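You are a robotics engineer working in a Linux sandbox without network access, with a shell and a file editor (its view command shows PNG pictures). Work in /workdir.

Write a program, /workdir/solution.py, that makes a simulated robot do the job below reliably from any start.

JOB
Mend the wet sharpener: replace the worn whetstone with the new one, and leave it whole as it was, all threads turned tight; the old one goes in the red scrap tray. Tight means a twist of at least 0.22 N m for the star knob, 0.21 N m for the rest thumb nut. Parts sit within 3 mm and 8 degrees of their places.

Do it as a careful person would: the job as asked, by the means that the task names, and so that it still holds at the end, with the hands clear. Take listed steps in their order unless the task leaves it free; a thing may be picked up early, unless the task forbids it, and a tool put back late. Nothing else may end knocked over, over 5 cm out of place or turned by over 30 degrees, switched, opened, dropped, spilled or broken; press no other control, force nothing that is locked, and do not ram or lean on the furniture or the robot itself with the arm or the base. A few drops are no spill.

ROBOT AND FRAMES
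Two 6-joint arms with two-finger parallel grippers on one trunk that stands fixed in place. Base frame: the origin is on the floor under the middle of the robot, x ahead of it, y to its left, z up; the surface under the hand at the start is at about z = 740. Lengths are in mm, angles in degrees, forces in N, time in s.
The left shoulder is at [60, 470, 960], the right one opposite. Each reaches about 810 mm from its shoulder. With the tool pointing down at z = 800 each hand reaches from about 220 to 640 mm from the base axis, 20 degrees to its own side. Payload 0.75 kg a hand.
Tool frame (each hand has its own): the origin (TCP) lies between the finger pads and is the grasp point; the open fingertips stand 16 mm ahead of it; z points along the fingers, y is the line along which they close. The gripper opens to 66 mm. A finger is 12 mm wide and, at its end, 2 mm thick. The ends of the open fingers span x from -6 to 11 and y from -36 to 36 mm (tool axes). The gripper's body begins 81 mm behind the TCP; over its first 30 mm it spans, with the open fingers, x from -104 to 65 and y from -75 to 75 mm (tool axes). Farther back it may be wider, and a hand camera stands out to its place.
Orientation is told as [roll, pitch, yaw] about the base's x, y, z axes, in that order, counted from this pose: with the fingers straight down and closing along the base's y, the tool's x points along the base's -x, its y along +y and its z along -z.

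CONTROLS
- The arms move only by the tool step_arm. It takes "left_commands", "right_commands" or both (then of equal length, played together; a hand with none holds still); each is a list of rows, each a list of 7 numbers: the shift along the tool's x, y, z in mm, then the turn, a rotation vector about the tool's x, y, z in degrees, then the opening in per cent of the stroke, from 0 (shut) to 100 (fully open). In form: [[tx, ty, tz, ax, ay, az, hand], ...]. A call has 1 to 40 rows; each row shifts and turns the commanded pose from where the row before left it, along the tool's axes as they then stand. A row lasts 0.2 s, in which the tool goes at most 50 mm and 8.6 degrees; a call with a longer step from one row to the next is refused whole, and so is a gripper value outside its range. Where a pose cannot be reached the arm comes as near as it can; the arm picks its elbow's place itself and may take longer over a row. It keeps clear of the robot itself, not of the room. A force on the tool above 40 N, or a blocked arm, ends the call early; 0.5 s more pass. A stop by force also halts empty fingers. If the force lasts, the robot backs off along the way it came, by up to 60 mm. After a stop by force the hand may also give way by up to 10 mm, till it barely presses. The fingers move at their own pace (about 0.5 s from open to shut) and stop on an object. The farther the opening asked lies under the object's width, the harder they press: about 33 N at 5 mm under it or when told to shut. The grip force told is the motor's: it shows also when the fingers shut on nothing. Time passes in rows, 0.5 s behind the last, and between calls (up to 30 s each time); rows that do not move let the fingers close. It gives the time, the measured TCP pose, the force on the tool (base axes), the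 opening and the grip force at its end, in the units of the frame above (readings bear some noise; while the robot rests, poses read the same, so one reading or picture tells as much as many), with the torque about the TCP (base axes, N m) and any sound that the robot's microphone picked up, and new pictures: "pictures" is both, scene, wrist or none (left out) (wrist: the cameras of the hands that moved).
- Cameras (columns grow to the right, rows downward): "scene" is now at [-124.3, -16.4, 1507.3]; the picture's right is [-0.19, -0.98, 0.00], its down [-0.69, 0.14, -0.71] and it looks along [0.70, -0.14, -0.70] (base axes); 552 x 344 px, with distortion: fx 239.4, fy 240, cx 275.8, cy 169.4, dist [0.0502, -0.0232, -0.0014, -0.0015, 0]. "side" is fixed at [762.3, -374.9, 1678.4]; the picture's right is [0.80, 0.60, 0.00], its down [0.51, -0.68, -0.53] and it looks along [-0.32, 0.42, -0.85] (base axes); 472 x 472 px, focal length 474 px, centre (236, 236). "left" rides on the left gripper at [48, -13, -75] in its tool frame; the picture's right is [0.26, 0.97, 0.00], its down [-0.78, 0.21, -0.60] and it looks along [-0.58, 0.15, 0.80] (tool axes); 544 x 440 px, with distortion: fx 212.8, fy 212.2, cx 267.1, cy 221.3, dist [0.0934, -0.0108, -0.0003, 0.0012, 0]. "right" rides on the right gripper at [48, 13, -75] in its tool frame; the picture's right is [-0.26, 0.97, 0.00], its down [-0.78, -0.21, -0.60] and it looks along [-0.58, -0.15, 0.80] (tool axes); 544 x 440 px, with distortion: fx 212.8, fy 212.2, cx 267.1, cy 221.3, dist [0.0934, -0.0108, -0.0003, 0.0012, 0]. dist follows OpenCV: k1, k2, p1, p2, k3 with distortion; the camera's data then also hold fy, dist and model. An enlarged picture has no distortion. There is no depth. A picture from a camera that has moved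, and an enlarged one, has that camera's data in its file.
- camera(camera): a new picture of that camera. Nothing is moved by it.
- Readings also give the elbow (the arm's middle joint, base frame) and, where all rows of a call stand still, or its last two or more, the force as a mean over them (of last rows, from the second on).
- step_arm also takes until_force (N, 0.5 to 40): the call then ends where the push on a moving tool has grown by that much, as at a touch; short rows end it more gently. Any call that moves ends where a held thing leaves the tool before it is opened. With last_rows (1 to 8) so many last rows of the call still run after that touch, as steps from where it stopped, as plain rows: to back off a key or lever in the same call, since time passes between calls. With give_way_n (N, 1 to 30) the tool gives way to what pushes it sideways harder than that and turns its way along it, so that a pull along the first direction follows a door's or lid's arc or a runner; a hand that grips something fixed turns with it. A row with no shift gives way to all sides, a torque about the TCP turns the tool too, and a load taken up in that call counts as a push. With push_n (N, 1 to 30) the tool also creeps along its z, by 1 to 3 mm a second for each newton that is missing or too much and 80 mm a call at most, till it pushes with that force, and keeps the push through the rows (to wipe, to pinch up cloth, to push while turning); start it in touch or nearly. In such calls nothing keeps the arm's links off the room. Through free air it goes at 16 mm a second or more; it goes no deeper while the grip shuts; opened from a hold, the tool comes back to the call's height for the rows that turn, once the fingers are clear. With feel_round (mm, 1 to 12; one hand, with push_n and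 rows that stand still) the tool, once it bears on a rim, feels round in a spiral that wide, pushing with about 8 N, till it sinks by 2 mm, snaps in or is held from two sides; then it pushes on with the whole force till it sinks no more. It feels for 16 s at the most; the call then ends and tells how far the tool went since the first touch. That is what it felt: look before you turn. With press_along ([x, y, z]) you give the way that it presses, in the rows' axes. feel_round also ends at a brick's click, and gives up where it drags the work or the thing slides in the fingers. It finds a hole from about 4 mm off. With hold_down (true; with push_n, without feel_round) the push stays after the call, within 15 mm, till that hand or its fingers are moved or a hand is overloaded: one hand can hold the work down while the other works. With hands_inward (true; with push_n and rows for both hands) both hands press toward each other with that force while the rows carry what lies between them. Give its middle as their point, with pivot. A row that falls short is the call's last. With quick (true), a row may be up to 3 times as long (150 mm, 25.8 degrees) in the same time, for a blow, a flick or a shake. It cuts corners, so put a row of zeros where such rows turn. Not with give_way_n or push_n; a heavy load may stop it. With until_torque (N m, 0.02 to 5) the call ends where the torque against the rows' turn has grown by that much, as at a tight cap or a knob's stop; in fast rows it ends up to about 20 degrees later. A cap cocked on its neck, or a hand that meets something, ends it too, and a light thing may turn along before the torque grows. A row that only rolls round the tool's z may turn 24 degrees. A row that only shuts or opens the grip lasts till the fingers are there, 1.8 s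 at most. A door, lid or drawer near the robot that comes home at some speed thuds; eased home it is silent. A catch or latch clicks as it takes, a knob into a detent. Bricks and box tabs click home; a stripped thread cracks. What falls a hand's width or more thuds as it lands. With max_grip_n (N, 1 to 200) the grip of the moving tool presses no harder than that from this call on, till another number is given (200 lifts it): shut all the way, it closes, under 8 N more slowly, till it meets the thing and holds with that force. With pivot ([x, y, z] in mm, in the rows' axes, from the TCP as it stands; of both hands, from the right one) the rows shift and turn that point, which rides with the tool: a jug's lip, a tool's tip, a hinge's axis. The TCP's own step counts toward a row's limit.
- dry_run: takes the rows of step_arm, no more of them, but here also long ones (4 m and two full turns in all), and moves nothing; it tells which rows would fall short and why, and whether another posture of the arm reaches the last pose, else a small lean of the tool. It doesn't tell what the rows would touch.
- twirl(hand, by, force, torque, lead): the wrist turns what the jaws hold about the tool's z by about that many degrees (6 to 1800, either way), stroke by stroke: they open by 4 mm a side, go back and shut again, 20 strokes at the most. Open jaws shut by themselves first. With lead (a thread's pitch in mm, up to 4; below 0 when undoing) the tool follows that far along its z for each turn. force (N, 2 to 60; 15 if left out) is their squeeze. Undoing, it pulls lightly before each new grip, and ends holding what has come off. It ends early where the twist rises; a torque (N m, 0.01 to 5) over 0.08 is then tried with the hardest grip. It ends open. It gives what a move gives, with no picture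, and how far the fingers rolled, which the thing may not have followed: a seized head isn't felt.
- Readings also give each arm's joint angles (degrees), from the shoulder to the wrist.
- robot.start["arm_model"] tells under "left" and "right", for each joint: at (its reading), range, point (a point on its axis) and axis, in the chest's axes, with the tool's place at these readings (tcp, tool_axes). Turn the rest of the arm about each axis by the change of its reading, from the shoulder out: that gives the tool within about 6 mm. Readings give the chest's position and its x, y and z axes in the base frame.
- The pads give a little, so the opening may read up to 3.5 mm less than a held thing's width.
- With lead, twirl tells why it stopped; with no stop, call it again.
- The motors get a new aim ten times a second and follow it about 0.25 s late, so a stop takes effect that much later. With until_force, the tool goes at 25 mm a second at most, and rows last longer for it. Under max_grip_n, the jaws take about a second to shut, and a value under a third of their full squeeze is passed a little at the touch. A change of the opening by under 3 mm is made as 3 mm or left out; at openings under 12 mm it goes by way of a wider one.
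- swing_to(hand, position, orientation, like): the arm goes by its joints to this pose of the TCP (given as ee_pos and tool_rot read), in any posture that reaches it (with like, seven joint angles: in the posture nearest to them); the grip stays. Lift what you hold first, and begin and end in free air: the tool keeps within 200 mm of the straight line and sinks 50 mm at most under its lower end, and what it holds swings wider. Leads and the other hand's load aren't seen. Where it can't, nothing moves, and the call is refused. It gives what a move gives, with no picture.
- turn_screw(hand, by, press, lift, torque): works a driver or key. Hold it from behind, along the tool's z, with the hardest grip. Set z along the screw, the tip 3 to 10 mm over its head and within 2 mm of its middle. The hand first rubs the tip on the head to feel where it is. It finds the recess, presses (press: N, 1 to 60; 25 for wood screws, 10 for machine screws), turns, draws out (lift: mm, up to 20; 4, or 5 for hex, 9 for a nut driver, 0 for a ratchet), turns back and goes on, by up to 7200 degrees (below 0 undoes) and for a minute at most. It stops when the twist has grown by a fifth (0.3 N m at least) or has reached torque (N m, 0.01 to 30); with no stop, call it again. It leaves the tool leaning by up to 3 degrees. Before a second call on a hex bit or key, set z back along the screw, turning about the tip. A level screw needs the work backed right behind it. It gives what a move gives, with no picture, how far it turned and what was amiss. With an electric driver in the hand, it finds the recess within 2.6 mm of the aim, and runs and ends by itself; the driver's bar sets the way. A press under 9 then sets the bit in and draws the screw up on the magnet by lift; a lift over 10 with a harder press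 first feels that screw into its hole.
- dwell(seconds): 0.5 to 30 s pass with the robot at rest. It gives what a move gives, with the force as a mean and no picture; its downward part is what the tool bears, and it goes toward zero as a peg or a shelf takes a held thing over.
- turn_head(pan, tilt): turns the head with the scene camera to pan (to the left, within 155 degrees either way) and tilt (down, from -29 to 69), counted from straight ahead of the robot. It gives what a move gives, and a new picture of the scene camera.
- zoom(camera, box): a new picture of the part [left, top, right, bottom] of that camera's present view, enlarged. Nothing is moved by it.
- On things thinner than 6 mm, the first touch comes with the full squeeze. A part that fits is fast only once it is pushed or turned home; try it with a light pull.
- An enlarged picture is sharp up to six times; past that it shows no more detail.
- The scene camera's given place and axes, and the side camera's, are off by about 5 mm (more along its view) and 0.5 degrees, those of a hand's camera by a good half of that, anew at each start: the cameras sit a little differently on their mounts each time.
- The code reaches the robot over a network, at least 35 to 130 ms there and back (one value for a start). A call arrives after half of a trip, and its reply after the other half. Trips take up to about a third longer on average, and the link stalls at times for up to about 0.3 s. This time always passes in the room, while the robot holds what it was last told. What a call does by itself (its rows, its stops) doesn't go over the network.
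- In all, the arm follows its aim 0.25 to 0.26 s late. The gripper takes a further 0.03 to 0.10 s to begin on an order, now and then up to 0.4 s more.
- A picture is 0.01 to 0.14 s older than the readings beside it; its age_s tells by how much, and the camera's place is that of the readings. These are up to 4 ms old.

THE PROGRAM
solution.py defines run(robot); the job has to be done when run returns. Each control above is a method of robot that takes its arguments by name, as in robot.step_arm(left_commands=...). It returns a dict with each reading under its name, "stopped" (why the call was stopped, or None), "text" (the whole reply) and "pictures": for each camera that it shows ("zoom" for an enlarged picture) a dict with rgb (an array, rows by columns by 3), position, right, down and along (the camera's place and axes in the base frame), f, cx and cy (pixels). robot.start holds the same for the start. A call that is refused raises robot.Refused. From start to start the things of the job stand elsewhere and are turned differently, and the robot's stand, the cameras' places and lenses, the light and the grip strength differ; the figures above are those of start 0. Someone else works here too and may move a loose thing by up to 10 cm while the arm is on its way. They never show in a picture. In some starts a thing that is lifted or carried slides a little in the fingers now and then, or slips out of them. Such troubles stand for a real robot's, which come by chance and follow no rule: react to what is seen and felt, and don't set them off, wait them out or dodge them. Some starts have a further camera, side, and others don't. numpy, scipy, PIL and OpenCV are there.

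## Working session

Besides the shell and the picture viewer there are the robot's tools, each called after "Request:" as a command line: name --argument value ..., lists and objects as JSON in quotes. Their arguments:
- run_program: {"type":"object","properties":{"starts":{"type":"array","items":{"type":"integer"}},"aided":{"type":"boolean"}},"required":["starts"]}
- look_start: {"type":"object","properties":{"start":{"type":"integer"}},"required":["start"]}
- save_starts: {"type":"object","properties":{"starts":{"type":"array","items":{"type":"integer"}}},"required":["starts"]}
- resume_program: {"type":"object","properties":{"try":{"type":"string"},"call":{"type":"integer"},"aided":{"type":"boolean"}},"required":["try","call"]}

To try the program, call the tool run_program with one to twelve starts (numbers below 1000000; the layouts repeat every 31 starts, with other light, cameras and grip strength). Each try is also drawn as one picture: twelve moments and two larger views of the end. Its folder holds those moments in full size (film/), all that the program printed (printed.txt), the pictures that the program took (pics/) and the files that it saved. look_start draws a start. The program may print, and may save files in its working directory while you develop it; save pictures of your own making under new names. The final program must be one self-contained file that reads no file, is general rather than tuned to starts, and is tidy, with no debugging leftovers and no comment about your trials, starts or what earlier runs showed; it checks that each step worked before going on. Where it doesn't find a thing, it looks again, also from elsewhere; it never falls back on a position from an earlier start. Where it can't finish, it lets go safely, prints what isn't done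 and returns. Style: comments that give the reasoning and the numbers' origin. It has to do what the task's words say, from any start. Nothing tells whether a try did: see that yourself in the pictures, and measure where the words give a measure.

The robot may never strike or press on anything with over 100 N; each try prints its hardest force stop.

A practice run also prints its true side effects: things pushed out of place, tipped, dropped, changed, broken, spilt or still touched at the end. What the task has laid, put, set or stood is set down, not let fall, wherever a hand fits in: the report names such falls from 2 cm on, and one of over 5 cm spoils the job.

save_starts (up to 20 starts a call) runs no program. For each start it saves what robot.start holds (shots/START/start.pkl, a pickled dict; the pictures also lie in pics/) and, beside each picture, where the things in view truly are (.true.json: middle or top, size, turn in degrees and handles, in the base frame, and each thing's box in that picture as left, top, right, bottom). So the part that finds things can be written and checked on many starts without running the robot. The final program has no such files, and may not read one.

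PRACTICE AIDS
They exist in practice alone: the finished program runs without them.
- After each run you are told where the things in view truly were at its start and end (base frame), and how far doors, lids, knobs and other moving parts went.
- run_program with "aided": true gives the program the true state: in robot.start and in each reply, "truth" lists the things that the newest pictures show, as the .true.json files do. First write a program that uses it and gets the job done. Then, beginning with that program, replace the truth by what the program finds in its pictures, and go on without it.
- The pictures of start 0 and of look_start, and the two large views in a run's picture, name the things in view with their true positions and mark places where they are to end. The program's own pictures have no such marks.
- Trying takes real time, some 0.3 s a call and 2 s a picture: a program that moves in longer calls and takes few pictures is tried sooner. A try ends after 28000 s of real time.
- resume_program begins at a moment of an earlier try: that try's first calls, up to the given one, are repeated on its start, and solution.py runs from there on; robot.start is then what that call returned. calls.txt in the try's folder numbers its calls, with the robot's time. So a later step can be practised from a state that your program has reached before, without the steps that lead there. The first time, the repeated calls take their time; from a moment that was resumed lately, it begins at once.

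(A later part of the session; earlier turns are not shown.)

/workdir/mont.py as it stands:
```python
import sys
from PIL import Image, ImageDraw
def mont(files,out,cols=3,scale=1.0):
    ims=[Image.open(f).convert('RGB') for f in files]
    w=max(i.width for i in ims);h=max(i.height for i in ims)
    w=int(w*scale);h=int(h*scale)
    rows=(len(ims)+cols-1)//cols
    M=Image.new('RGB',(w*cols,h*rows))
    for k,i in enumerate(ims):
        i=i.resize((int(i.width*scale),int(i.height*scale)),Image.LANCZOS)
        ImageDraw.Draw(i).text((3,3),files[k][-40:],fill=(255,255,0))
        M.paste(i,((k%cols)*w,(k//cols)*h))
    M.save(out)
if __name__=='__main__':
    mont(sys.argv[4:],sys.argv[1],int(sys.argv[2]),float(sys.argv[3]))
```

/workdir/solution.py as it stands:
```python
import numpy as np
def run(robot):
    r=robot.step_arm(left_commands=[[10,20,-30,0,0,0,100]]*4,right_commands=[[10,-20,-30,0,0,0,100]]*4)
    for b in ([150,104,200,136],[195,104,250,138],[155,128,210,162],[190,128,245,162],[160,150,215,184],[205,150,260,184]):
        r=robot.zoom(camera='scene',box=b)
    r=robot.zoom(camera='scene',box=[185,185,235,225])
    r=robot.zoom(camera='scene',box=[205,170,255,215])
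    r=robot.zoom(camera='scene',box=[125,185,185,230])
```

Request:
run_program --starts '[0]' --aided true

```text
start 0: the program ran to its end; ended at 2 s after 10 calls; force stops 0; side effects: none; picture: runs/004_start0/film.png
truly, at the start (base frame, mm): new whetstone middle [500.0, 325.0, 774.0], turned -90.0 degrees; stone flange middle [415.0, 50.0, 864.0], turned -90.0 degrees; tool rest middle [368.0, 50.0, 874.0], turned -90.0 degrees; drip feeder middle [507.0, 50.0, 891.0], turned -90.0 degrees; star knob middle [415.0, 50.0, 881.0], turned -90.0 degrees; rest thumb nut middle [368.0, 145.0, 881.0], turned -90.0 degrees; rest thumb nut middle [368.0, -45.0, 881.0], turned -90.0 degrees; worn whetstone middle [415.0, 50.0, 847.0], turned -90.0 degrees; red scrap tray top [485.0, -225.0, 756.0], turned 90.0 degrees; wet sharpener middle [440.0, 50.0, 820.0], turned -90.0 degrees; sharpener board middle [445.0, 50.0, 752.0], turned -90.0 degrees; red scrap tray middle [485.0, -225.0, 763.0], turned -90.0 degrees
truly, at the end (base frame, mm): new whetstone middle [500.0, 325.0, 774.0], turned -90.0 degrees; stone flange middle [415.0, 50.0, 864.0], turned -90.0 degrees; tool rest middle [368.0, 50.0, 874.0], turned -90.0 degrees; drip feeder middle [507.0, 50.0, 891.0], turned -90.0 degrees; star knob middle [415.0, 50.0, 881.0], turned -90.0 degrees; rest thumb nut middle [368.0, 145.0, 881.0], turned -90.0 degrees; rest thumb nut middle [368.0, -45.0, 881.0], turned -90.0 degrees; worn whetstone middle [415.0, 50.0, 847.0], turned -90.0 degrees; red scrap tray top [485.0, -225.0, 756.0], turned 90.0 degrees
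```

```bash
cd /workdir; python3 mont.py v/a.png 3 1 $(ls -d runs/* | tail -1)/pics/*zoom*.png
```

```text
(no output)
```

View /workdir/v/a.png

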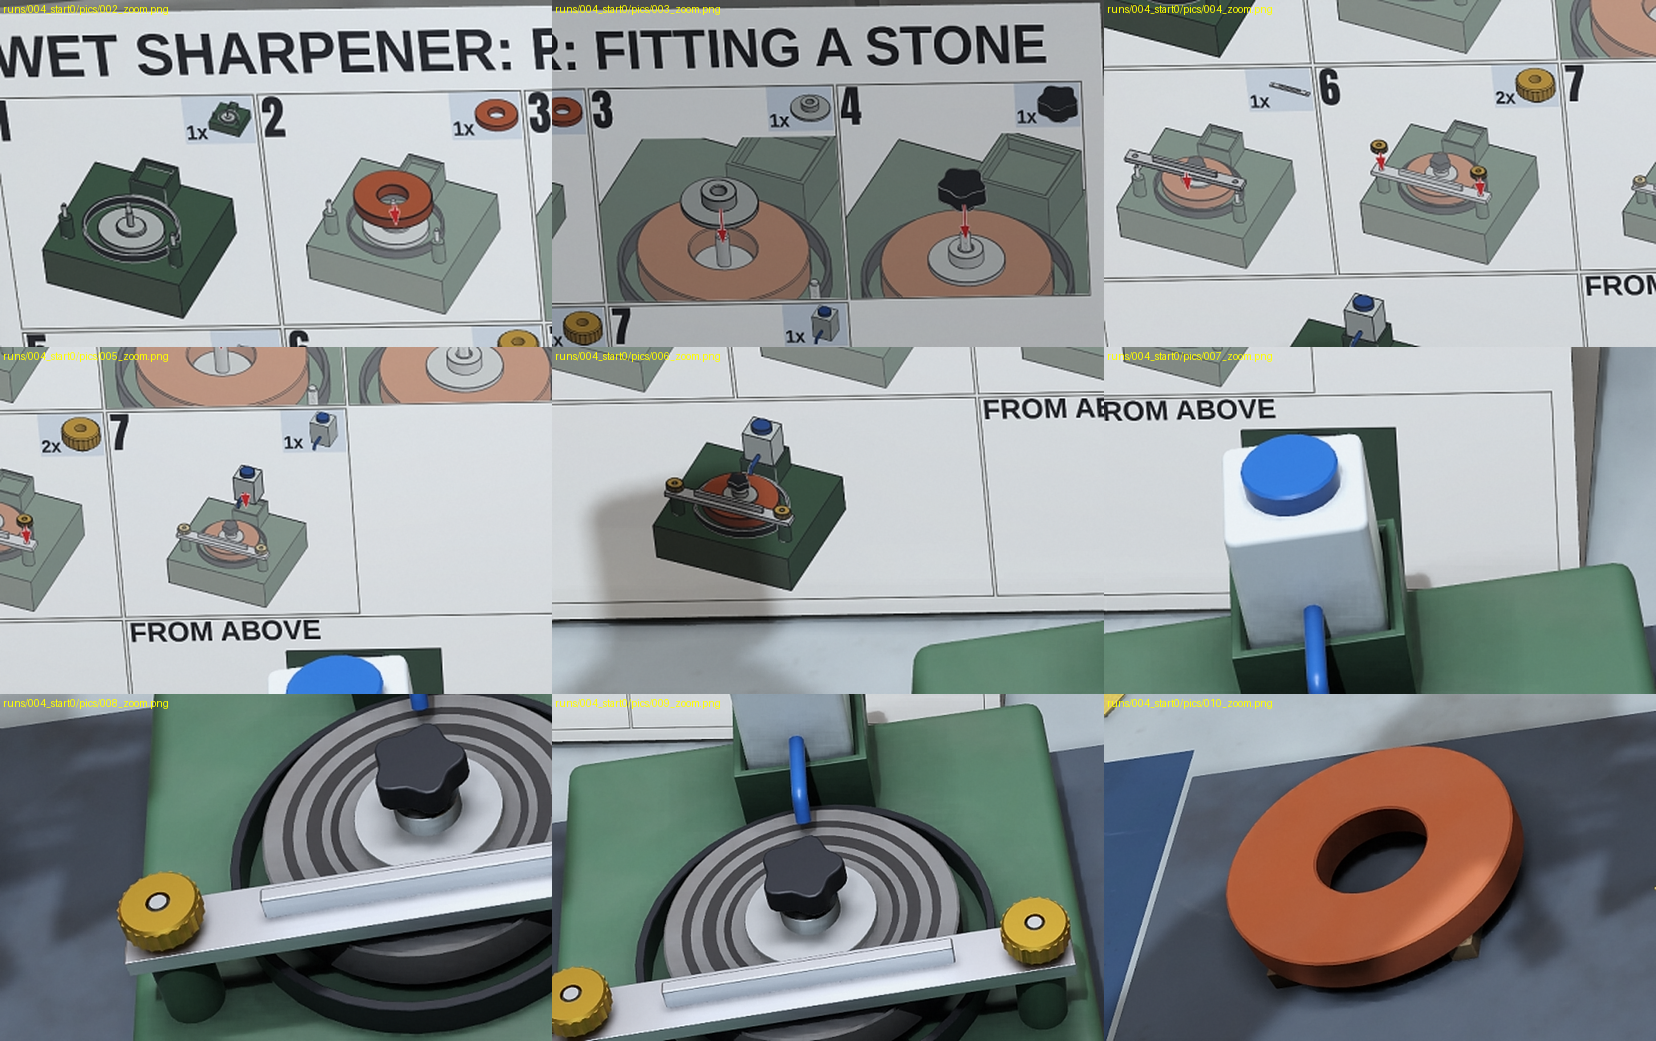

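```bash
cd /workdir; mkdir -p dev; cat > dev/base0.py <<'E'
import numpy as np, pickle, os, sys
from scipy.spatial.transform import Rotation as Rot
np.set_printoptions(precision=2, suppress=True, linewidth=200)
R0=np.diag([-1.,1,-1])
def rpy2R(r): return Rot.from_euler('xyz',r,degrees=True).as_matrix()@R0
def R2rpy(R): return Rot.from_matrix(R@R0).as_euler('xyz',degrees=True)
def pose(r,h): return np.array(r[h+'_ee_pos'],float), rpy2R(r[h+'_tool_rot'])
def rows_between(p0,Ra,p1,Rb,g,step=30,ang=6):
    rv=Rot.from_matrix(Ra.T@Rb).as_rotvec(degrees=True)
    n=int(max(1,np.ceil(np.linalg.norm(p1-p0)/step),np.ceil(np.linalg.norm(rv)/ang)))
    rows=[];R=Ra
    for i in range(n):
        rows.append([*(R.T@(p1-p0)/n),*(rv/n),g])
        R=R@Rot.from_rotvec(rv/n,degrees=True).as_matrix()
    return [[float(x) for x in r] for r in rows]
def show(r,h,tag=''):
    print(tag,r['time_s'],r[h+'_ee_pos'],r[h+'_tool_rot'],'F',r[h+'_wrist_force'],r[h+'_ft_torque'],'gap',r[h+'_finger_gap'],r[h+'_grasp_force'],r[h+'_joint angles'],r['stopped'])
E
cat dev/base0.py - > solution.py <<'E'
def run(robot):
    print(os.getcwd(), os.listdir('.'), [m for m in dir(robot) if not m.startswith('_')])
    r=robot.start
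    h='left'
    show(r,h)
    Z=[0,0,0,0,0,0,100]
    for i in range(3):
        r=robot.step_arm(left_commands=[Z]*2); show(r,h,'zero')
    p,R=pose(r,h)
    r=robot.step_arm(left_commands=rows_between(p,R,np.array([415,50,960.]),R0,100),pictures='both'); show(r,h,'to 415 50 960')
    print(r['text'])
    for i in range(3):
        r=robot.step_arm(left_commands=[Z]*2); show(r,h,'zero')
    for d in ([1,0,0],[-1,0,0],[0,1,0],[0,-1,0],[0,0,1],[0,0,-1]):
        for i in range(10):
            r=robot.step_arm(left_commands=[d+[0,0,0,100]]); show(r,h,str(d))
    for d in ([1,0,0],[-1,0,0],[0,1,0],[0,-1,0],[0,0,1],[0,0,-1]):
        for i in range(4):
            r=robot.step_arm(left_commands=[[0,0,0]+d+[100]]); show(r,h,'rot'+str(d))
    r=robot.dwell(seconds=5); show(r,h,'dwell')
    r=robot.camera(camera='left')
    r=robot.zoom(camera='side',box=[150,100,330,280])
    r=robot.zoom(camera='scene',box=[150,90,290,230])
E
```

```text
(no output)
```

Request:
run_program --starts '[0]' --aided true

```text
start 0: the program ran to its end; ended at 82 s after 95 calls; force stops 0; side effects: none; picture: runs/005_start0/film.png
truly, at the start (base frame, mm): new whetstone middle [500.0, 325.0, 774.0], turned -90.0 degrees; stone flange middle [415.0, 50.0, 864.0], turned -90.0 degrees; tool rest middle [368.0, 50.0, 874.0], turned -90.0 degrees; drip feeder middle [507.0, 50.0, 891.0], turned -90.0 degrees; star knob middle [415.0, 50.0, 881.0], turned -90.0 degrees; rest thumb nut middle [368.0, 145.0, 881.0], turned -90.0 degrees; rest thumb nut middle [368.0, -45.0, 881.0], turned -90.0 degrees; worn whetstone middle [415.0, 50.0, 847.0], turned -90.0 degrees; red scrap tray top [485.0, -225.0, 756.0], turned 90.0 degrees; wet sharpener middle [440.0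, 50.0, 820.0], turned -90.0 degrees; sharpener board middle [445.0, 50.0, 752.0], turned -90.0 degrees; red scrap tray middle [485.0, -225.0, 763.0], turned -90.0 degrees
truly, at the end (base frame, mm): new whetstone middle [500.0, 325.0, 774.0], turned -90.0 degrees; stone flange middle [415.0, 50.0, 864.0], turned -90.0 degrees; tool rest middle [368.0, 50.0, 874.0], turned -90.0 degrees; drip feeder middle [507.0, 50.0, 891.0], turned -90.0 degrees; star knob middle [415.0, 50.0, 881.0], turned -90.0 degrees; rest thumb nut middle [368.0, 145.0, 881.0], turned -90.0 degrees; rest thumb nut middle [368.0, -45.0, 881.0], turned -90.0 degrees; worn whetstone middle [415.0, 50.0, 847.0], turned -90.0 degrees; red scrap tray top [485.0, -225.0, 756.0], turned 90.0 degrees; wet sharpener middle [440.0, 50.0, 820.0], turned -90.0 degrees; sharpener board middle [445.0, 50.0, 752.0], turned -90.0 degrees; red scrap tray middle [485.0, -225.0, 763.0], turned -90.0 degrees; sharpener leaflet middle [751.0, 140.0, 873.0], turned -100.0 degrees
, 40.6, 0.5, 95.7, 49.5] None
rot[0, 1, 0] 65.1 [414.1, 49.8, 959.9] [0.2, 1.8, 0.0] F [-4.9, 5.2, -1.7] [0.0, -0.04, 0.04] gap 65.9 0.1 [49.5, 45.5, 0.0, 38.5, 1.2, 97.4, 49.5] None
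rot[0, 1, 0] 65.9 [414.2, 47.9, 960.8] [0.4, 2.8, -0.1] F [-4.2, 4.4, -1.4] [-0.01, -0.04, 0.08] gap 65.9 0.1 [49.3, 47.3, 0.0, 34.9, 2.0, 99.9, 49.5] None
rot[0, 1, 0] 66.7 [413.7, 48.7, 960.3] [0.5, 4.0, -0.2] F [-4.6, 5.3, -1.4] [0.02, -0.05, 0.04] gap 65.9 0.1 [49.0, 48.4, 0.0, 33.0, 2.7, 101.6, 49.3] None
rot[0, -1, 0] 67.5 [415.4, 48.6, 952.6] [0.7, 3.8, -0.2] F [3.4, -4.4, 1.1] [0.0, 0.06, 0.01] gap 65.9 0.1 [49.0, 48.5, 0.0, 34.3, 2.4, 100.3, 49.2] None
rot[0, -1, 0] 68.3 [418.1, 50.4, 948.3] [1.0, 2.8, 0.0] F [4.5, -5.4, 0.7] [0.02, 0.05, 0.01] gap 65.9 0.0 [49.0, 47.9, 0.0, 36.3, 1.4, 98.5, 49.2] None
rot[0, -1, 0] 69.2 [418.7, 51.8, 948.9] [0.8, 1.8, 0.1] F [5.9, -5.5, 1.7] [-0.01, 0.01, -0.03] gap 65.9 0.0 [49.1, 46.4, 0.0, 38.9, 0.9, 96.5, 49.2] None
rot[0, -1, 0] 70.0 [418.4, 51.3, 949.8] [1.0, 0.7, 0.1] F [4.5, -6.2, 0.8] [0.01, 0.0, -0.02] gap 65.9 0.1 [49.5, 45.8, 0.0, 39.9, -0.1, 95.7, 49.5] None
rot[0, 0, 1] 70.8 [418.4, 51.4, 949.8] [1.0, 0.7, -0.5] F [4.3, -5.0, 0.8] [0.03, 0.05, 0.05] gap 65.9 0.1 [49.5, 45.7, 0.0, 39.9, -0.1, 95.6, 49.0] None
rot[0, 0, 1] 71.6 [418.1, 51.6, 949.0] [1.0, 0.7, -1.4] F [4.3, -5.8, 0.3] [0.05, 0.0, 0.06] gap 65.9 0.0 [49.5, 45.5, 0.0, 40.5, -0.1, 95.2, 48.1] None
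rot[0, 0, 1] 72.4 [418.0, 51.6, 949.0] [1.0, 0.7, -2.4] F [4.4, -3.9, 0.5] [0.02, 0.03, 0.02] gap 65.9 0.0 [49.5, 45.5, 0.0, 40.6, -0.1, 95.2, 47.1] None
rot[0, 0, 1] 73.2 [417.9, 51.5, 949.2] [1.0, 0.7, -3.4] F [3.7, -4.7, 0.2] [0.02, 0.06, 0.02] gap 65.9 0.0 [49.5, 45.4, 0.0, 40.6, -0.1, 95.2, 46.1] None
rot[0, 0, -1] 74.0 [417.9, 51.5, 949.3] [1.0, 0.7, -2.9] F [4.1, -4.4, -0.7] [0.01, 0.04, -0.04] gap 65.9 0.1 [49.5, 45.4, 0.0, 40.6, -0.1, 95.2, 46.6] None
rot[0, 0, -1] 74.8 [417.8, 51.5, 949.4] [1.0, 0.7, -2.3] F [3.8, -4.6, -0.8] [-0.01, 0.02, -0.03] gap 65.9 0.1 [49.5, 45.4, 0.0, 40.6, -0.1, 95.2, 47.2] None
rot[0, 0, -1] 75.6 [417.8, 51.5, 949.5] [1.0, 0.6, -0.9] F [3.8, -3.9, -0.7] [0.01, 0.02, -0.02] gap 65.9 0.1 [49.5, 45.4, 0.0, 40.6, -0.1, 95.2, 48.5] None
rot[0, 0, -1] 76.4 [417.8, 51.4, 949.6] [1.0, 0.6, 0.1] F [4.2, -3.9, 0.0] [-0.01, 0.07, -0.01] gap 65.9 0.0 [49.5, 45.4, 0.0, 40.6, -0.1, 95.2, 49.6] None
dwell 82.0 [417.4, 51.2, 950.8] [0.9, 0.6, 0.1] F [3.0, -3.2, 0.2] [-0.01, 0.04, 0.0] gap 65.9 0.0 [49.6, 45.2, 0.0, 40.7, -0.1, 95.2, 49.6] None
```

```bash
cd /workdir; D=$(ls -d runs/* | tail -1); cat $D/printed.txt; ls $D/pics; python3 mont.py v/a.png 3 1 $(ls $D/pics/*.png | tail -5)
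```

```text
/workdir/runs/005_start0 ['.link', 'solution.py', 'printed.txt', 'pics'] ['Refused', 'start']
 0.0 [316.2, 159.5, 1091.5] [0.9, 0.7, -0.1] F [0.3, -0.4, 0.9] [-0.04, 0.0, -0.01] gap 65.9 0.0 [50.4, 9.8, 0.0, 71.4, 0.0, 99.9, 50.3] None
zero 1.0 [316.1, 159.2, 1091.4] [0.7, 0.7, -0.1] F [-0.1, -0.4, 1.0] [0.1, 0.02, 0.01] gap 65.9 0.0 [50.4, 9.8, 0.0, 71.4, 0.1, 99.8, 50.3] None
zero 2.0 [316.1, 159.3, 1091.4] [0.7, 0.8, -0.1] F [1.1, -2.6, 1.2] [0.05, -0.01, 0.03] gap 65.9 0.1 [50.4, 9.8, 0.0, 71.4, 0.1, 99.8, 50.3] None
zero 3.0 [316.1, 159.3, 1091.3] [0.7, 0.8, -0.1] F [0.6, -0.5, 0.5] [0.03, 0.01, 0.0] gap 65.9 0.1 [50.4, 9.8, 0.0, 71.4, 0.1, 99.8, 50.3] None
to 415 50 960 5.0 [413.6, 50.5, 961.4] [0.2, 0.2, -0.2] F [-4.6, 3.7, -1.6] [-0.06, -0.02, -0.02] gap 65.9 0.0 [49.9, 44.0, 0.0, 41.0, 0.0, 95.4, 49.6] None
time_s: 5.0
left_ee_pos: [413.6, 50.5, 961.4]
left_tool_rot: [0.2, 0.2, -0.2]
left_wrist_force: [-4.6, 3.7, -1.6]
left_ft_torque: [-0.06, -0.02, -0.02]
left_finger_gap: 65.9
left_grasp_force: 0.0
left_joint angles: [49.9, 44.0, 0.0, 41.0, 0.0, 95.4, 49.6]
left_elbow: [221.9, 277.9, 1135.0]
right_ee_pos: [281.3, -65.5, 1041.4]
right_tool_rot: [-0.8, 0.5, 0.5]
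right_wrist_force: [0.3, 1.5, 0.4]
right_ft_torque: [-0.03, 0.0, 0.01]
right_finger_gap: 65.9
right_grasp_force: 0.1
right_joint angles: [61.3, 21.5, 0.0, 64.0, 0.1, 95.5, 60.8]
right_elbow: [139.0, -324.9, 1217.2]
left joints allow a turn about the tool's z of: [220.0, -120.0]
chest position: [0.1, -0.1, 960.1]
chest axes: [[1.0, 0.0, 0.0], [0.0, 1.0, 0.0], [0.0, 0.0, 1.0]]
head pan, tilt: [-11.2, 44.5]
zero 6.0 [414.0, 50.1, 961.4] [0.2, 0.1, -0.2] F [-4.4, 4.0, -1.3] [-0.03, 0.05, -0.01] gap 65.9 0.0 [49.9, 44.1, 0.0, 40.8, 0.0, 95.4, 49.6] None
zero 7.1 [414.3, 49.8, 961.5] [0.1, 0.1, -0.2] F [-4.4, 4.2, -1.9] [0.0, -0.02, -0.01] gap 65.9 0.1 [49.8, 44.1, 0.0, 40.7, 0.0, 95.4, 49.6] None
zero 8.1 [414.4, 49.8, 961.5] [0.1, 0.1, -0.2] F [-3.4, 4.0, -1.1] [-0.02, 0.02, 0.01] gap 65.9 0.1 [49.8, 44.1, 0.0, 40.7, 0.0, 95.4, 49.6] None
[1, 0, 0] 8.9 [414.5, 49.8, 961.5] [0.1, 0.1, -0.1] F [-1.5, 1.0, 0.0] [0.0, 0.05, -0.01] gap 65.9 0.2 [49.8, 44.1, 0.0, 40.7, 0.0, 95.4, 49.6] None
[1, 0, 0] 9.7 [414.6, 49.7, 961.5] [0.1, 0.1, -0.1] F [-0.7, -0.1, 0.1] [0.07, 0.04, -0.04] gap 65.9 0.1 [49.8, 44.1, 0.0, 40.7, 0.0, 95.4, 49.7] None
[1, 0, 0] 10.5 [414.7, 49.7, 960.5] [0.1, 0.1, 0.0] F [1.9, -1.4, 0.7] [0.0, 0.06, -0.02] gap 65.9 0.0 [49.8, 44.1, 0.0, 40.9, 0.0, 95.2, 49.8] None
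[1, 0, 0] 11.3 [413.9, 50.8, 955.4] [0.5, 0.4, 0.1] F [1.7, -2.8, 0.4] [0.0, 0.01, -0.01] gap 65.9 0.1 [49.8, 44.1, 0.0, 41.9, 0.0, 94.7, 49.9] None
[1, 0, 0] 12.2 [413.8, 50.9, 955.2] [0.5, 0.4, 0.1] F [3.2, -4.1, 1.3] [0.04, 0.04, -0.06] gap 65.9 0.1 [49.8, 44.1, 0.0, 41.9, 0.0, 94.7, 49.9] None
[1, 0, 0] 13.0 [413.3, 50.8, 954.0] [0.6, 0.5, 0.3] F [3.8, -4.0, 0.7] [-0.02, 0.06, -0.03] gap 65.9 0.1 [49.9, 44.1, 0.0, 42.1, 0.0, 94.6, 50.1] None
[1, 0, 0] 13.8 [411.7, 50.9, 949.5] [0.9, 0.7, 0.3] F [4.8, -5.8, 1.0] [0.03, 0.03, -0.05] gap 65.9 0.1 [50.0, 44.1, 0.0, 43.0, 0.0, 94.1, 50.2] None
[1, 0, 0] 14.6 [411.4, 50.9, 949.7] [0.9, 0.7, 0.3] F [5.0, -5.2, 1.0] [-0.01, 0.02, 0.0] gap 65.9 0.2 [50.0, 44.0, 0.0, 43.1, 0.0, 94.1, 50.3] None
[1, 0, 0] 15.4 [409.8, 50.8, 950.2] [0.9, 0.7, 0.3] F [4.9, -6.5, 0.2] [-0.01, 0.1, -0.02] gap 65.9 0.1 [50.1, 43.7, 0.0, 43.6, 0.0, 93.9, 50.4] None
[1, 0, 0] 16.2 [408.4, 51.3, 949.5] [1.0, 0.8, 0.3] F [5.8, -5.2, 0.1] [0.02, 0.02, -0.02] gap 65.9 0.0 [50.2, 43.3, 0.0, 44.4, 0.0, 93.5, 50.5] None
[-1, 0, 0] 17.0 [407.9, 51.7, 949.5] [1.1, 0.9, 0.3] F [0.0, 0.4, -0.3] [-0.05, -0.03, -0.04] gap 65.9 0.1 [50.3, 43.3, 0.0, 44.5, 0.0, 93.6, 50.5] None
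[-1, 0, 0] 17.8 [408.2, 51.5, 951.3] [1.0, 0.8, 0.3] F [-1.3, 1.1, -1.4] [-0.06, 0.0, -0.01] gap 65.9 0.1 [50.3, 43.3, 0.0, 44.2, 0.0, 93.8, 50.5] None
[-1, 0, 0] 18.6 [408.6, 50.9, 952.8] [0.8, 0.6, 0.2] F [-1.1, 2.0, -1.6] [-0.05, -0.02, -0.02] gap 65.9 0.1 [50.3, 43.3, 0.0, 43.9, 0.0, 93.9, 50.5] None
[-1, 0, 0] 19.5 [408.8, 50.4, 953.8] [0.7, 0.5, 0.2] F [-2.1, 3.6, -1.3] [-0.03, -0.02, 0.01] gap 65.9 0.1 [50.3, 43.3, 0.0, 43.7, 0.0, 93.9, 50.5] None
[-1, 0, 0] 20.3 [409.1, 50.0, 957.2] [0.5, 0.4, 0.2] F [-2.7, 2.8, -1.2] [-0.04, -0.02, -0.04] gap 65.9 0.1 [50.3, 43.3, 0.0, 43.0, 0.0, 94.4, 50.5] None
[-1, 0, 0] 21.1 [409.8, 49.7, 958.8] [0.3, 0.2, 0.2] F [-2.4, 4.0, -2.1] [-0.01, -0.02, 0.05] gap 65.9 0.0 [50.3, 43.3, 0.0, 42.7, 0.0, 94.5, 50.5] None
[-1, 0, 0] 21.9 [410.3, 48.9, 960.2] [0.2, 0.1, 0.1] F [-4.0, 3.9, -1.8] [-0.04, -0.02, 0.04] gap 65.9 0.0 [50.2, 43.4, 0.0, 42.2, 0.0, 94.7, 50.3] None
[-1, 0, 0] 22.7 [410.8, 48.9, 960.0] [0.2, 0.1, 0.1] F [-5.0, 5.0, -1.6] [-0.02, 0.0, 0.05] gap 65.9 0.0 [50.2, 43.5, 0.0, 42.0, 0.0, 94.7, 50.3] None
[-1, 0, 0] 23.5 [411.4, 49.2, 960.4] [0.2, 0.1, 0.1] F [-4.4, 4.1, -1.5] [-0.07, 0.0, 0.02] gap 65.9 0.0 [50.1, 43.7, 0.0, 41.7, 0.0, 94.9, 50.2] None
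[-1, 0, 0] 24.3 [412.7, 47.8, 960.3] [0.2, 0.1, 0.1] F [-4.9, 5.5, -1.7] [-0.04, -0.03, 0.0] gap 65.9 0.1 [50.1, 44.3, 0.0, 40.6, 0.0, 95.4, 50.2] None
[0, 1, 0] 25.1 [413.6, 47.9, 960.3] [0.0, 0.0, 0.1] F [0.6, -1.5, 1.9] [0.07, 0.05, 0.03] gap 65.9 0.0 [50.1, 44.3, 0.0, 40.6, 0.0, 95.2, 50.1] None
[0, 1, 0] 26.0 [414.0, 48.8, 957.6] [0.3, 0.2, 0.1] F [2.7, -2.8, 1.2] [0.04, 0.01, 0.03] gap 65.9 0.1 [50.0, 44.3, 0.0, 41.1, 0.0, 95.0, 50.0] None
[0, 1, 0] 26.8 [413.6, 50.2, 955.0] [0.5, 0.4, 0.1] F [3.4, -4.4, 0.8] [0.03, 0.03, 0.03] gap 65.9 0.0 [49.9, 44.3, 0.0, 41.6, 0.0, 94.8, 49.9] None
[0, 1, 0] 27.6 [413.6, 51.6, 951.3] [0.8, 0.6, 0.1] F [4.0, -5.4, 1.7] [0.02, 0.03, 0.06] gap 65.9 0.1 [49.8, 44.3, 0.0, 42.3, 0.0, 94.5, 49.9] None
[0, 1, 0] 28.4 [413.4, 52.5, 949.1] [1.0, 0.8, 0.1] F [4.4, -6.8, 1.2] [0.02, 0.07, 0.0] gap 65.9 0.0 [49.7, 44.2, 0.0, 42.9, 0.0, 94.2, 49.8] None
[0, 1, 0] 29.2 [413.4, 52.6, 949.2] [0.9, 0.7, 0.1] F [3.5, -5.7, 0.6] [0.06, 0.09, 0.07] gap 65.9 0.1 [49.7, 44.1, 0.0, 42.9, 0.0, 94.2, 49.8] None
[0, 1, 0] 30.0 [413.9, 54.1, 949.3] [0.9, 0.7, 0.0] F [4.8, -6.4, 1.0] [0.05, 0.07, 0.02] gap 65.9 0.1 [49.6, 43.8, 0.0, 43.6, 0.0, 93.8, 49.6] None
[0, 1, 0] 30.8 [414.2, 55.6, 948.7] [1.0, 0.8, 0.1] F [4.4, -5.8, 1.0] [0.06, 0.04, -0.01] gap 65.9 0.0 [49.5, 43.4, 0.0, 44.4, 0.0, 93.5, 49.5] None
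[0, 1, 0] 31.6 [413.8, 56.4, 948.9] [1.0, 0.8, 0.1] F [5.4, -5.2, 0.3] [0.04, 0.03, 0.05] gap 65.9 0.0 [49.5, 43.2, 0.0, 44.7, 0.0, 93.4, 49.5] None
[0, 1, 0] 32.5 [413.2, 56.9, 949.3] [1.0, 0.8, 0.1] F [5.3, -5.8, 1.2] [-0.01, 0.07, 0.0] gap 65.9 0.2 [49.5, 43.0, 0.0, 45.1, 0.0, 93.2, 49.5] None
[0, -1, 0] 33.3 [413.2, 57.0, 949.4] [1.0, 0.8, 0.1] F [4.2, -5.5, 1.6] [0.0, 0.04, 0.02] gap 65.9 0.0 [49.5, 43.0, 0.0, 45.1, 0.0, 93.2, 49.5] None
[0, -1, 0] 34.1 [413.1, 57.4, 950.5] [1.1, 0.8, 0.1] F [-1.5, 1.1, -1.8] [-0.02, -0.02, 0.01] gap 65.9 0.1 [49.5, 42.9, 0.0, 45.0, 0.0, 93.5, 49.5] None
[0, -1, 0] 34.9 [413.9, 56.5, 954.0] [0.7, 0.6, 0.1] F [-1.6, 2.8, -1.1] [-0.05, -0.03, 0.02] gap 65.9 0.1 [49.5, 42.9, 0.0, 44.3, 0.0, 93.7, 49.5] None
[0, -1, 0] 35.7 [414.0, 56.5, 954.2] [0.7, 0.5, 0.1] F [-2.4, 2.6, -1.9] [-0.02, -0.01, 0.04] gap 65.9 0.0 [49.4, 42.9, 0.0, 44.3, 0.0, 93.7, 49.5] None
[0, -1, 0] 36.5 [414.6, 56.1, 956.0] [0.5, 0.4, 0.1] F [-2.2, 2.5, -1.3] [-0.05, -0.03, 0.06] gap 65.9 0.1 [49.4, 42.9, 0.0, 43.9, 0.0, 93.9, 49.5] None
[0, -1, 0] 37.3 [414.8, 55.7, 957.7] [0.4, 0.3, 0.1] F [-3.6, 3.8, -1.9] [-0.02, -0.04, -0.03] gap 65.9 0.0 [49.4, 42.9, 0.0, 43.6, 0.0, 94.0, 49.5] None
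[0, -1, 0] 38.1 [415.6, 54.5, 960.5] [0.2, 0.1, 0.1] F [-3.3, 4.6, -1.5] [-0.05, -0.01, -0.03] gap 65.9 0.1 [49.4, 43.0, 0.0, 42.8, 0.0, 94.3, 49.5] None
[0, -1, 0] 39.0 [415.7, 54.2, 961.0] [0.2, 0.1, 0.1] F [-3.1, 4.8, -1.6] [-0.05, -0.01, -0.03] gap 65.9 0.1 [49.4, 43.3, 0.0, 42.3, 0.0, 94.6, 49.5] None
[0, -1, 0] 39.8 [416.6, 53.3, 960.2] [0.2, 0.1, 0.1] F [-4.2, 4.4, -2.2] [-0.05, 0.0, -0.04] gap 65.9 0.2 [49.5, 43.7, 0.0, 41.6, 0.0, 94.9, 49.5] None
[0, -1, 0] 40.6 [417.1, 53.0, 961.0] [0.2, 0.1, 0.2] F [-4.4, 5.8, -1.3] [-0.06, 0.0, -0.06] gap 65.9 0.1 [49.5, 43.9, 0.0, 41.2, 0.0, 95.1, 49.6] None
[0, 0, 1] 41.4 [417.3, 52.5, 960.4] [0.2, 0.1, 0.2] F [-4.1, 5.6, -1.2] [-0.06, -0.05, -0.05] gap 65.9 0.1 [49.5, 44.0, 0.0, 41.1, 0.0, 95.2, 49.6] None
[0, 0, 1] 42.2 [417.6, 52.0, 960.0] [0.1, 0.0, 0.2] F [-0.6, 0.4, 0.8] [0.02, 0.06, -0.01] gap 65.9 0.1 [49.5, 44.1, 0.0, 41.0, 0.0, 95.0, 49.6] None
[0, 0, 1] 43.0 [417.7, 51.9, 959.9] [0.1, 0.0, 0.2] F [-2.6, 3.5, -0.5] [0.0, 0.0, 0.0] gap 65.9 0.0 [49.5, 44.1, 0.0, 41.0, 0.0, 95.0, 49.6] None
[0, 0, 1] 43.9 [417.9, 51.6, 959.8] [0.0, -0.1, 0.2] F [-0.6, 2.0, 0.2] [0.07, 0.05, -0.01] gap 65.9 0.1 [49.5, 44.1, 0.0, 41.0, 0.0, 94.9, 49.6] None
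[0, 0, 1] 44.7 [418.1, 51.2, 959.1] [0.0, -0.1, 0.2] F [-1.7, 1.9, 0.5] [0.02, 0.03, -0.04] gap 65.9 0.1 [49.5, 44.2, 0.0, 41.0, 0.0, 94.8, 49.6] None
[0, 0, 1] 45.5 [418.2, 50.8, 957.9] [-0.1, -0.2, 0.2] F [2.2, -1.0, 1.1] [0.05, 0.06, -0.02] gap 65.9 0.0 [49.5, 44.2, 0.0, 41.2, 0.0, 94.4, 49.6] None
[0, 0, 1] 46.3 [418.0, 50.6, 956.1] [-0.1, -0.2, 0.2] F [1.9, -1.3, 1.1] [0.04, 0.06, -0.02] gap 65.9 0.0 [49.5, 44.2, 0.0, 41.6, 0.0, 94.1, 49.6] None
[0, 0, 1] 47.1 [418.4, 50.6, 954.5] [-0.1, -0.2, 0.2] F [0.9, -0.9, 0.5] [0.06, 0.0, -0.01] gap 65.9 0.0 [49.5, 44.2, 0.0, 41.8, 0.0, 93.8, 49.6] None
[0, 0, 1] 47.9 [417.9, 51.1, 951.6] [0.1, 0.0, 0.2] F [1.3, -1.6, 0.2] [0.03, 0.02, -0.05] gap 65.9 0.0 [49.5, 44.2, 0.0, 42.4, 0.0, 93.5, 49.6] None
[0, 0, 1] 48.8 [417.5, 51.1, 949.4] [0.2, 0.1, 0.2] F [1.4, -1.2, 2.2] [0.04, 0.05, -0.01] gap 65.9 0.0 [49.5, 44.2, 0.0, 42.8, 0.0, 93.2, 49.6] None
[0, 0, -1] 49.6 [417.4, 51.2, 949.3] [0.2, 0.1, 0.2] F [2.4, -0.9, 0.5] [-0.03, 0.0, 0.04] gap 65.9 0.1 [49.5, 44.2, 0.0, 42.8, 0.0, 93.2, 49.7] None
[0, 0, -1] 50.4 [417.1, 51.5, 949.2] [0.3, 0.2, 0.2] F [0.9, 0.0, 0.0] [-0.01, -0.03, -0.02] gap 65.9 0.0 [49.5, 44.2, 0.0, 42.8, 0.0, 93.3, 49.7] None
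[0, 0, -1] 51.2 [416.6, 52.0, 949.2] [0.5, 0.3, 0.2] F [-1.9, 1.5, -0.8] [-0.03, -0.03, 0.01] gap 65.9 0.1 [49.5, 44.2, 0.0, 42.8, 0.0, 93.5, 49.7] None
[0, 0, -1] 52.0 [416.5, 51.9, 949.2] [0.5, 0.3, 0.2] F [-0.9, 1.7, -0.4] [-0.06, -0.02, -0.02] gap 65.9 0.1 [49.5, 44.2, 0.0, 42.8, 0.0, 93.6, 49.7] None
[0, 0, -1] 52.8 [416.6, 52.1, 951.1] [0.5, 0.3, 0.2] F [-3.6, 4.0, -1.1] [-0.03, -0.05, 0.0] gap 65.9 0.0 [49.6, 44.2, 0.0, 42.5, 0.0, 93.9, 49.7] None
[0, 0, -1] 53.6 [416.4, 51.9, 953.5] [0.4, 0.3, 0.2] F [-2.3, 4.5, -1.8] [0.0, -0.01, -0.02] gap 65.9 0.0 [49.6, 44.2, 0.0, 42.0, 0.0, 94.3, 49.7] None
[0, 0, -1] 54.5 [416.3, 51.9, 953.6] [0.4, 0.3, 0.2] F [-1.0, 3.1, -1.4] [-0.04, 0.0, -0.06] gap 65.9 0.1 [49.6, 44.2, 0.0, 42.0, 0.0, 94.3, 49.7] None
[0, 0, -1] 55.3 [416.2, 52.3, 954.3] [0.5, 0.3, 0.2] F [-2.2, 3.9, -2.0] [-0.06, -0.05, -0.04] gap 65.9 0.1 [49.6, 44.2, 0.0, 41.9, 0.0, 94.6, 49.7] None
[0, 0, -1] 56.1 [416.5, 51.9, 957.3] [0.4, 0.2, 0.2] F [-3.9, 4.6, -1.8] [-0.04, -0.06, -0.02] gap 65.9 0.0 [49.6, 44.2, 0.0, 41.3, 0.0, 95.0, 49.7] None
[0, 0, -1] 56.9 [416.7, 51.6, 958.5] [0.3, 0.2, 0.2] F [0.8, 0.2, -0.3] [0.03, 0.05, -0.03] gap 65.9 0.0 [49.6, 44.2, 0.0, 41.0, 0.0, 95.1, 49.7] None
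rot[1, 0, 0] 57.8 [416.2, 50.3, 952.2] [0.0, 0.3, 0.1] F [4.1, -3.7, 0.5] [0.04, 0.0, 0.0] gap 65.9 0.0 [49.6, 44.2, 0.0, 42.2, 0.3, 93.7, 49.7] None
rot[1, 0, 0] 58.6 [414.1, 48.8, 948.9] [-0.9, 0.5, 0.1] F [5.4, -5.4, 0.3] [0.03, 0.0, 0.0] gap 65.9 0.1 [49.6, 43.3, 0.0, 44.6, 1.0, 91.8, 49.7] None
rot[1, 0, 0] 59.4 [413.7, 48.2, 948.6] [-1.8, 0.6, 0.0] F [4.5, -5.4, 0.5] [0.07, 0.02, 0.02] gap 65.9 0.1 [49.4, 42.7, 0.0, 45.7, 1.7, 90.6, 49.4] None
rot[1, 0, 0] 60.2 [414.7, 48.0, 949.8] [-2.8, 0.7, 0.0] F [4.9, -6.1, 1.0] [0.06, 0.01, 0.01] gap 65.9 0.0 [49.1, 42.2, 0.0, 46.4, 2.4, 89.8, 49.0] None
rot[-1, 0, 0] 61.0 [415.1, 50.2, 949.8] [-2.3, 0.7, 0.0] F [1.1, -1.9, -0.4] [-0.04, -0.05, 0.01] gap 65.9 0.0 [49.1, 42.2, 0.0, 46.5, 2.0, 90.1, 49.0] None
rot[-1, 0, 0] 61.9 [416.2, 51.6, 960.6] [-1.9, 0.3, -0.1] F [-4.4, 4.2, -1.3] [-0.05, -0.01, 0.02] gap 65.9 0.1 [49.1, 42.2, 0.0, 44.4, 1.5, 92.2, 49.0] None
rot[-1, 0, 0] 62.7 [417.2, 53.1, 960.2] [-1.0, 0.3, 0.0] F [-3.8, 5.1, -0.9] [-0.07, 0.0, -0.04] gap 65.9 0.1 [49.1, 43.0, 0.0, 43.0, 0.9, 93.5, 49.1] None
rot[-1, 0, 0] 63.5 [416.9, 53.1, 960.1] [0.1, 0.2, 0.2] F [-4.1, 5.5, -1.6] [-0.04, -0.04, 0.01] gap 65.9 0.1 [49.4, 43.8, 0.0, 41.4, 0.1, 95.0, 49.5] None
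rot[0, 1, 0] 64.3 [415.6, 51.7, 960.1] [0.1, 0.7, 0.1] F [-3.8, 5.6, -1.2] [-0.03, -0.04, 0.01] gap 65.9 0.1 [49.5, 44.3, 0.0, 40.6, 0.5, 95.7, 49.5] None
rot[0, 1, 0] 65.1 [414.1, 49.8, 959.9] [0.2, 1.8, 0.0] F [-4.9, 5.2, -1.7] [0.0, -0.04, 0.04] gap 65.9 0.1 [49.5, 45.5, 0.0, 38.5, 1.2, 97.4, 49.5] None
rot[0, 1, 0] 65.9 [414.2, 47.9, 960.8] [0.4, 2.8, -0.1] F [-4.2, 4.4, -1.4] [-0.01, -0.04, 0.08] gap 65.9 0.1 [49.3, 47.3, 0.0, 34.9, 2.0, 99.9, 49.5] None
rot[0, 1, 0] 66.7 [413.7, 48.7, 960.3] [0.5, 4.0, -0.2] F [-4.6, 5.3, -1.4] [0.02, -0.05, 0.04] gap 65.9 0.1 [49.0, 48.4, 0.0, 33.0, 2.7, 101.6, 49.3] None
rot[0, -1, 0] 67.5 [415.4, 48.6, 952.6] [0.7, 3.8, -0.2] F [3.4, -4.4, 1.1] [0.0, 0.06, 0.01] gap 65.9 0.1 [49.0, 48.5, 0.0, 34.3, 2.4, 100.3, 49.2] None
rot[0, -1, 0] 68.3 [418.1, 50.4, 948.3] [1.0, 2.8, 0.0] F [4.5, -5.4, 0.7] [0.02, 0.05, 0.01] gap 65.9 0.0 [49.0, 47.9, 0.0, 36.3, 1.4, 98.5, 49.2] None
rot[0, -1, 0] 69.2 [418.7, 51.8, 948.9] [0.8, 1.8, 0.1] F [5.9, -5.5, 1.7] [-0.01, 0.01, -0.03] gap 65.9 0.0 [49.1, 46.4, 0.0, 38.9, 0.9, 96.5, 49.2] None
rot[0, -1, 0] 70.0 [418.4, 51.3, 949.8] [1.0, 0.7, 0.1] F [4.5, -6.2, 0.8] [0.01, 0.0, -0.02] gap 65.9 0.1 [49.5, 45.8, 0.0, 39.9, -0.1, 95.7, 49.5] None
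rot[0, 0, 1] 70.8 [418.4, 51.4, 949.8] [1.0, 0.7, -0.5] F [4.3, -5.0, 0.8] [0.03, 0.05, 0.05] gap 65.9 0.1 [49.5, 45.7, 0.0, 39.9, -0.1, 95.6, 49.0] None
rot[0, 0, 1] 71.6 [418.1, 51.6, 949.0] [1.0, 0.7, -1.4] F [4.3, -5.8, 0.3] [0.05, 0.0, 0.06] gap 65.9 0.0 [49.5, 45.5, 0.0, 40.5, -0.1, 95.2, 48.1] None
rot[0, 0, 1] 72.4 [418.0, 51.6, 949.0] [1.0, 0.7, -2.4] F [4.4, -3.9, 0.5] [0.02, 0.03, 0.02] gap 65.9 0.0 [49.5, 45.5, 0.0, 40.6, -0.1, 95.2, 47.1] None
rot[0, 0, 1] 73.2 [417.9, 51.5, 949.2] [1.0, 0.7, -3.4] F [3.7, -4.7, 0.2] [0.02, 0.06, 0.02] gap 65.9 0.0 [49.5, 45.4, 0.0, 40.6, -0.1, 95.2, 46.1] None
rot[0, 0, -1] 74.0 [417.9, 51.5, 949.3] [1.0, 0.7, -2.9] F [4.1, -4.4, -0.7] [0.01, 0.04, -0.04] gap 65.9 0.1 [49.5, 45.4, 0.0, 40.6, -0.1, 95.2, 46.6] None
rot[0, 0, -1] 74.8 [417.8, 51.5, 949.4] [1.0, 0.7, -2.3] F [3.8, -4.6, -0.8] [-0.01, 0.02, -0.03] gap 65.9 0.1 [49.5, 45.4, 0.0, 40.6, -0.1, 95.2, 47.2] None
rot[0, 0, -1] 75.6 [417.8, 51.5, 949.5] [1.0, 0.6, -0.9] F [3.8, -3.9, -0.7] [0.01, 0.02, -0.02] gap 65.9 0.1 [49.5, 45.4, 0.0, 40.6, -0.1, 95.2, 48.5] None
rot[0, 0, -1] 76.4 [417.8, 51.4, 949.6] [1.0, 0.6, 0.1] F [4.2, -3.9, 0.0] [-0.01, 0.07, -0.01] gap 65.9 0.0 [49.5, 45.4, 0.0, 40.6, -0.1, 95.2, 49.6] None
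dwell 82.0 [417.4, 51.2, 950.8] [0.9, 0.6, 0.1] F [3.0, -3.2, 0.2] [-0.01, 0.04, 0.0] gap 65.9 0.0 [49.6, 45.2, 0.0, 40.7, -0.1, 95.2, 49.6] None
000_left.json
000_left.png
000_right.json
000_right.png
000_scene.json
000_scene.png
000_side.json
000_side.png
004_left.json
004_left.png
004_scene.json
004_scene.png
106_left.json
106_left.png
107_zoom.json
107_zoom.png
108_zoom.json
108_zoom.png
```

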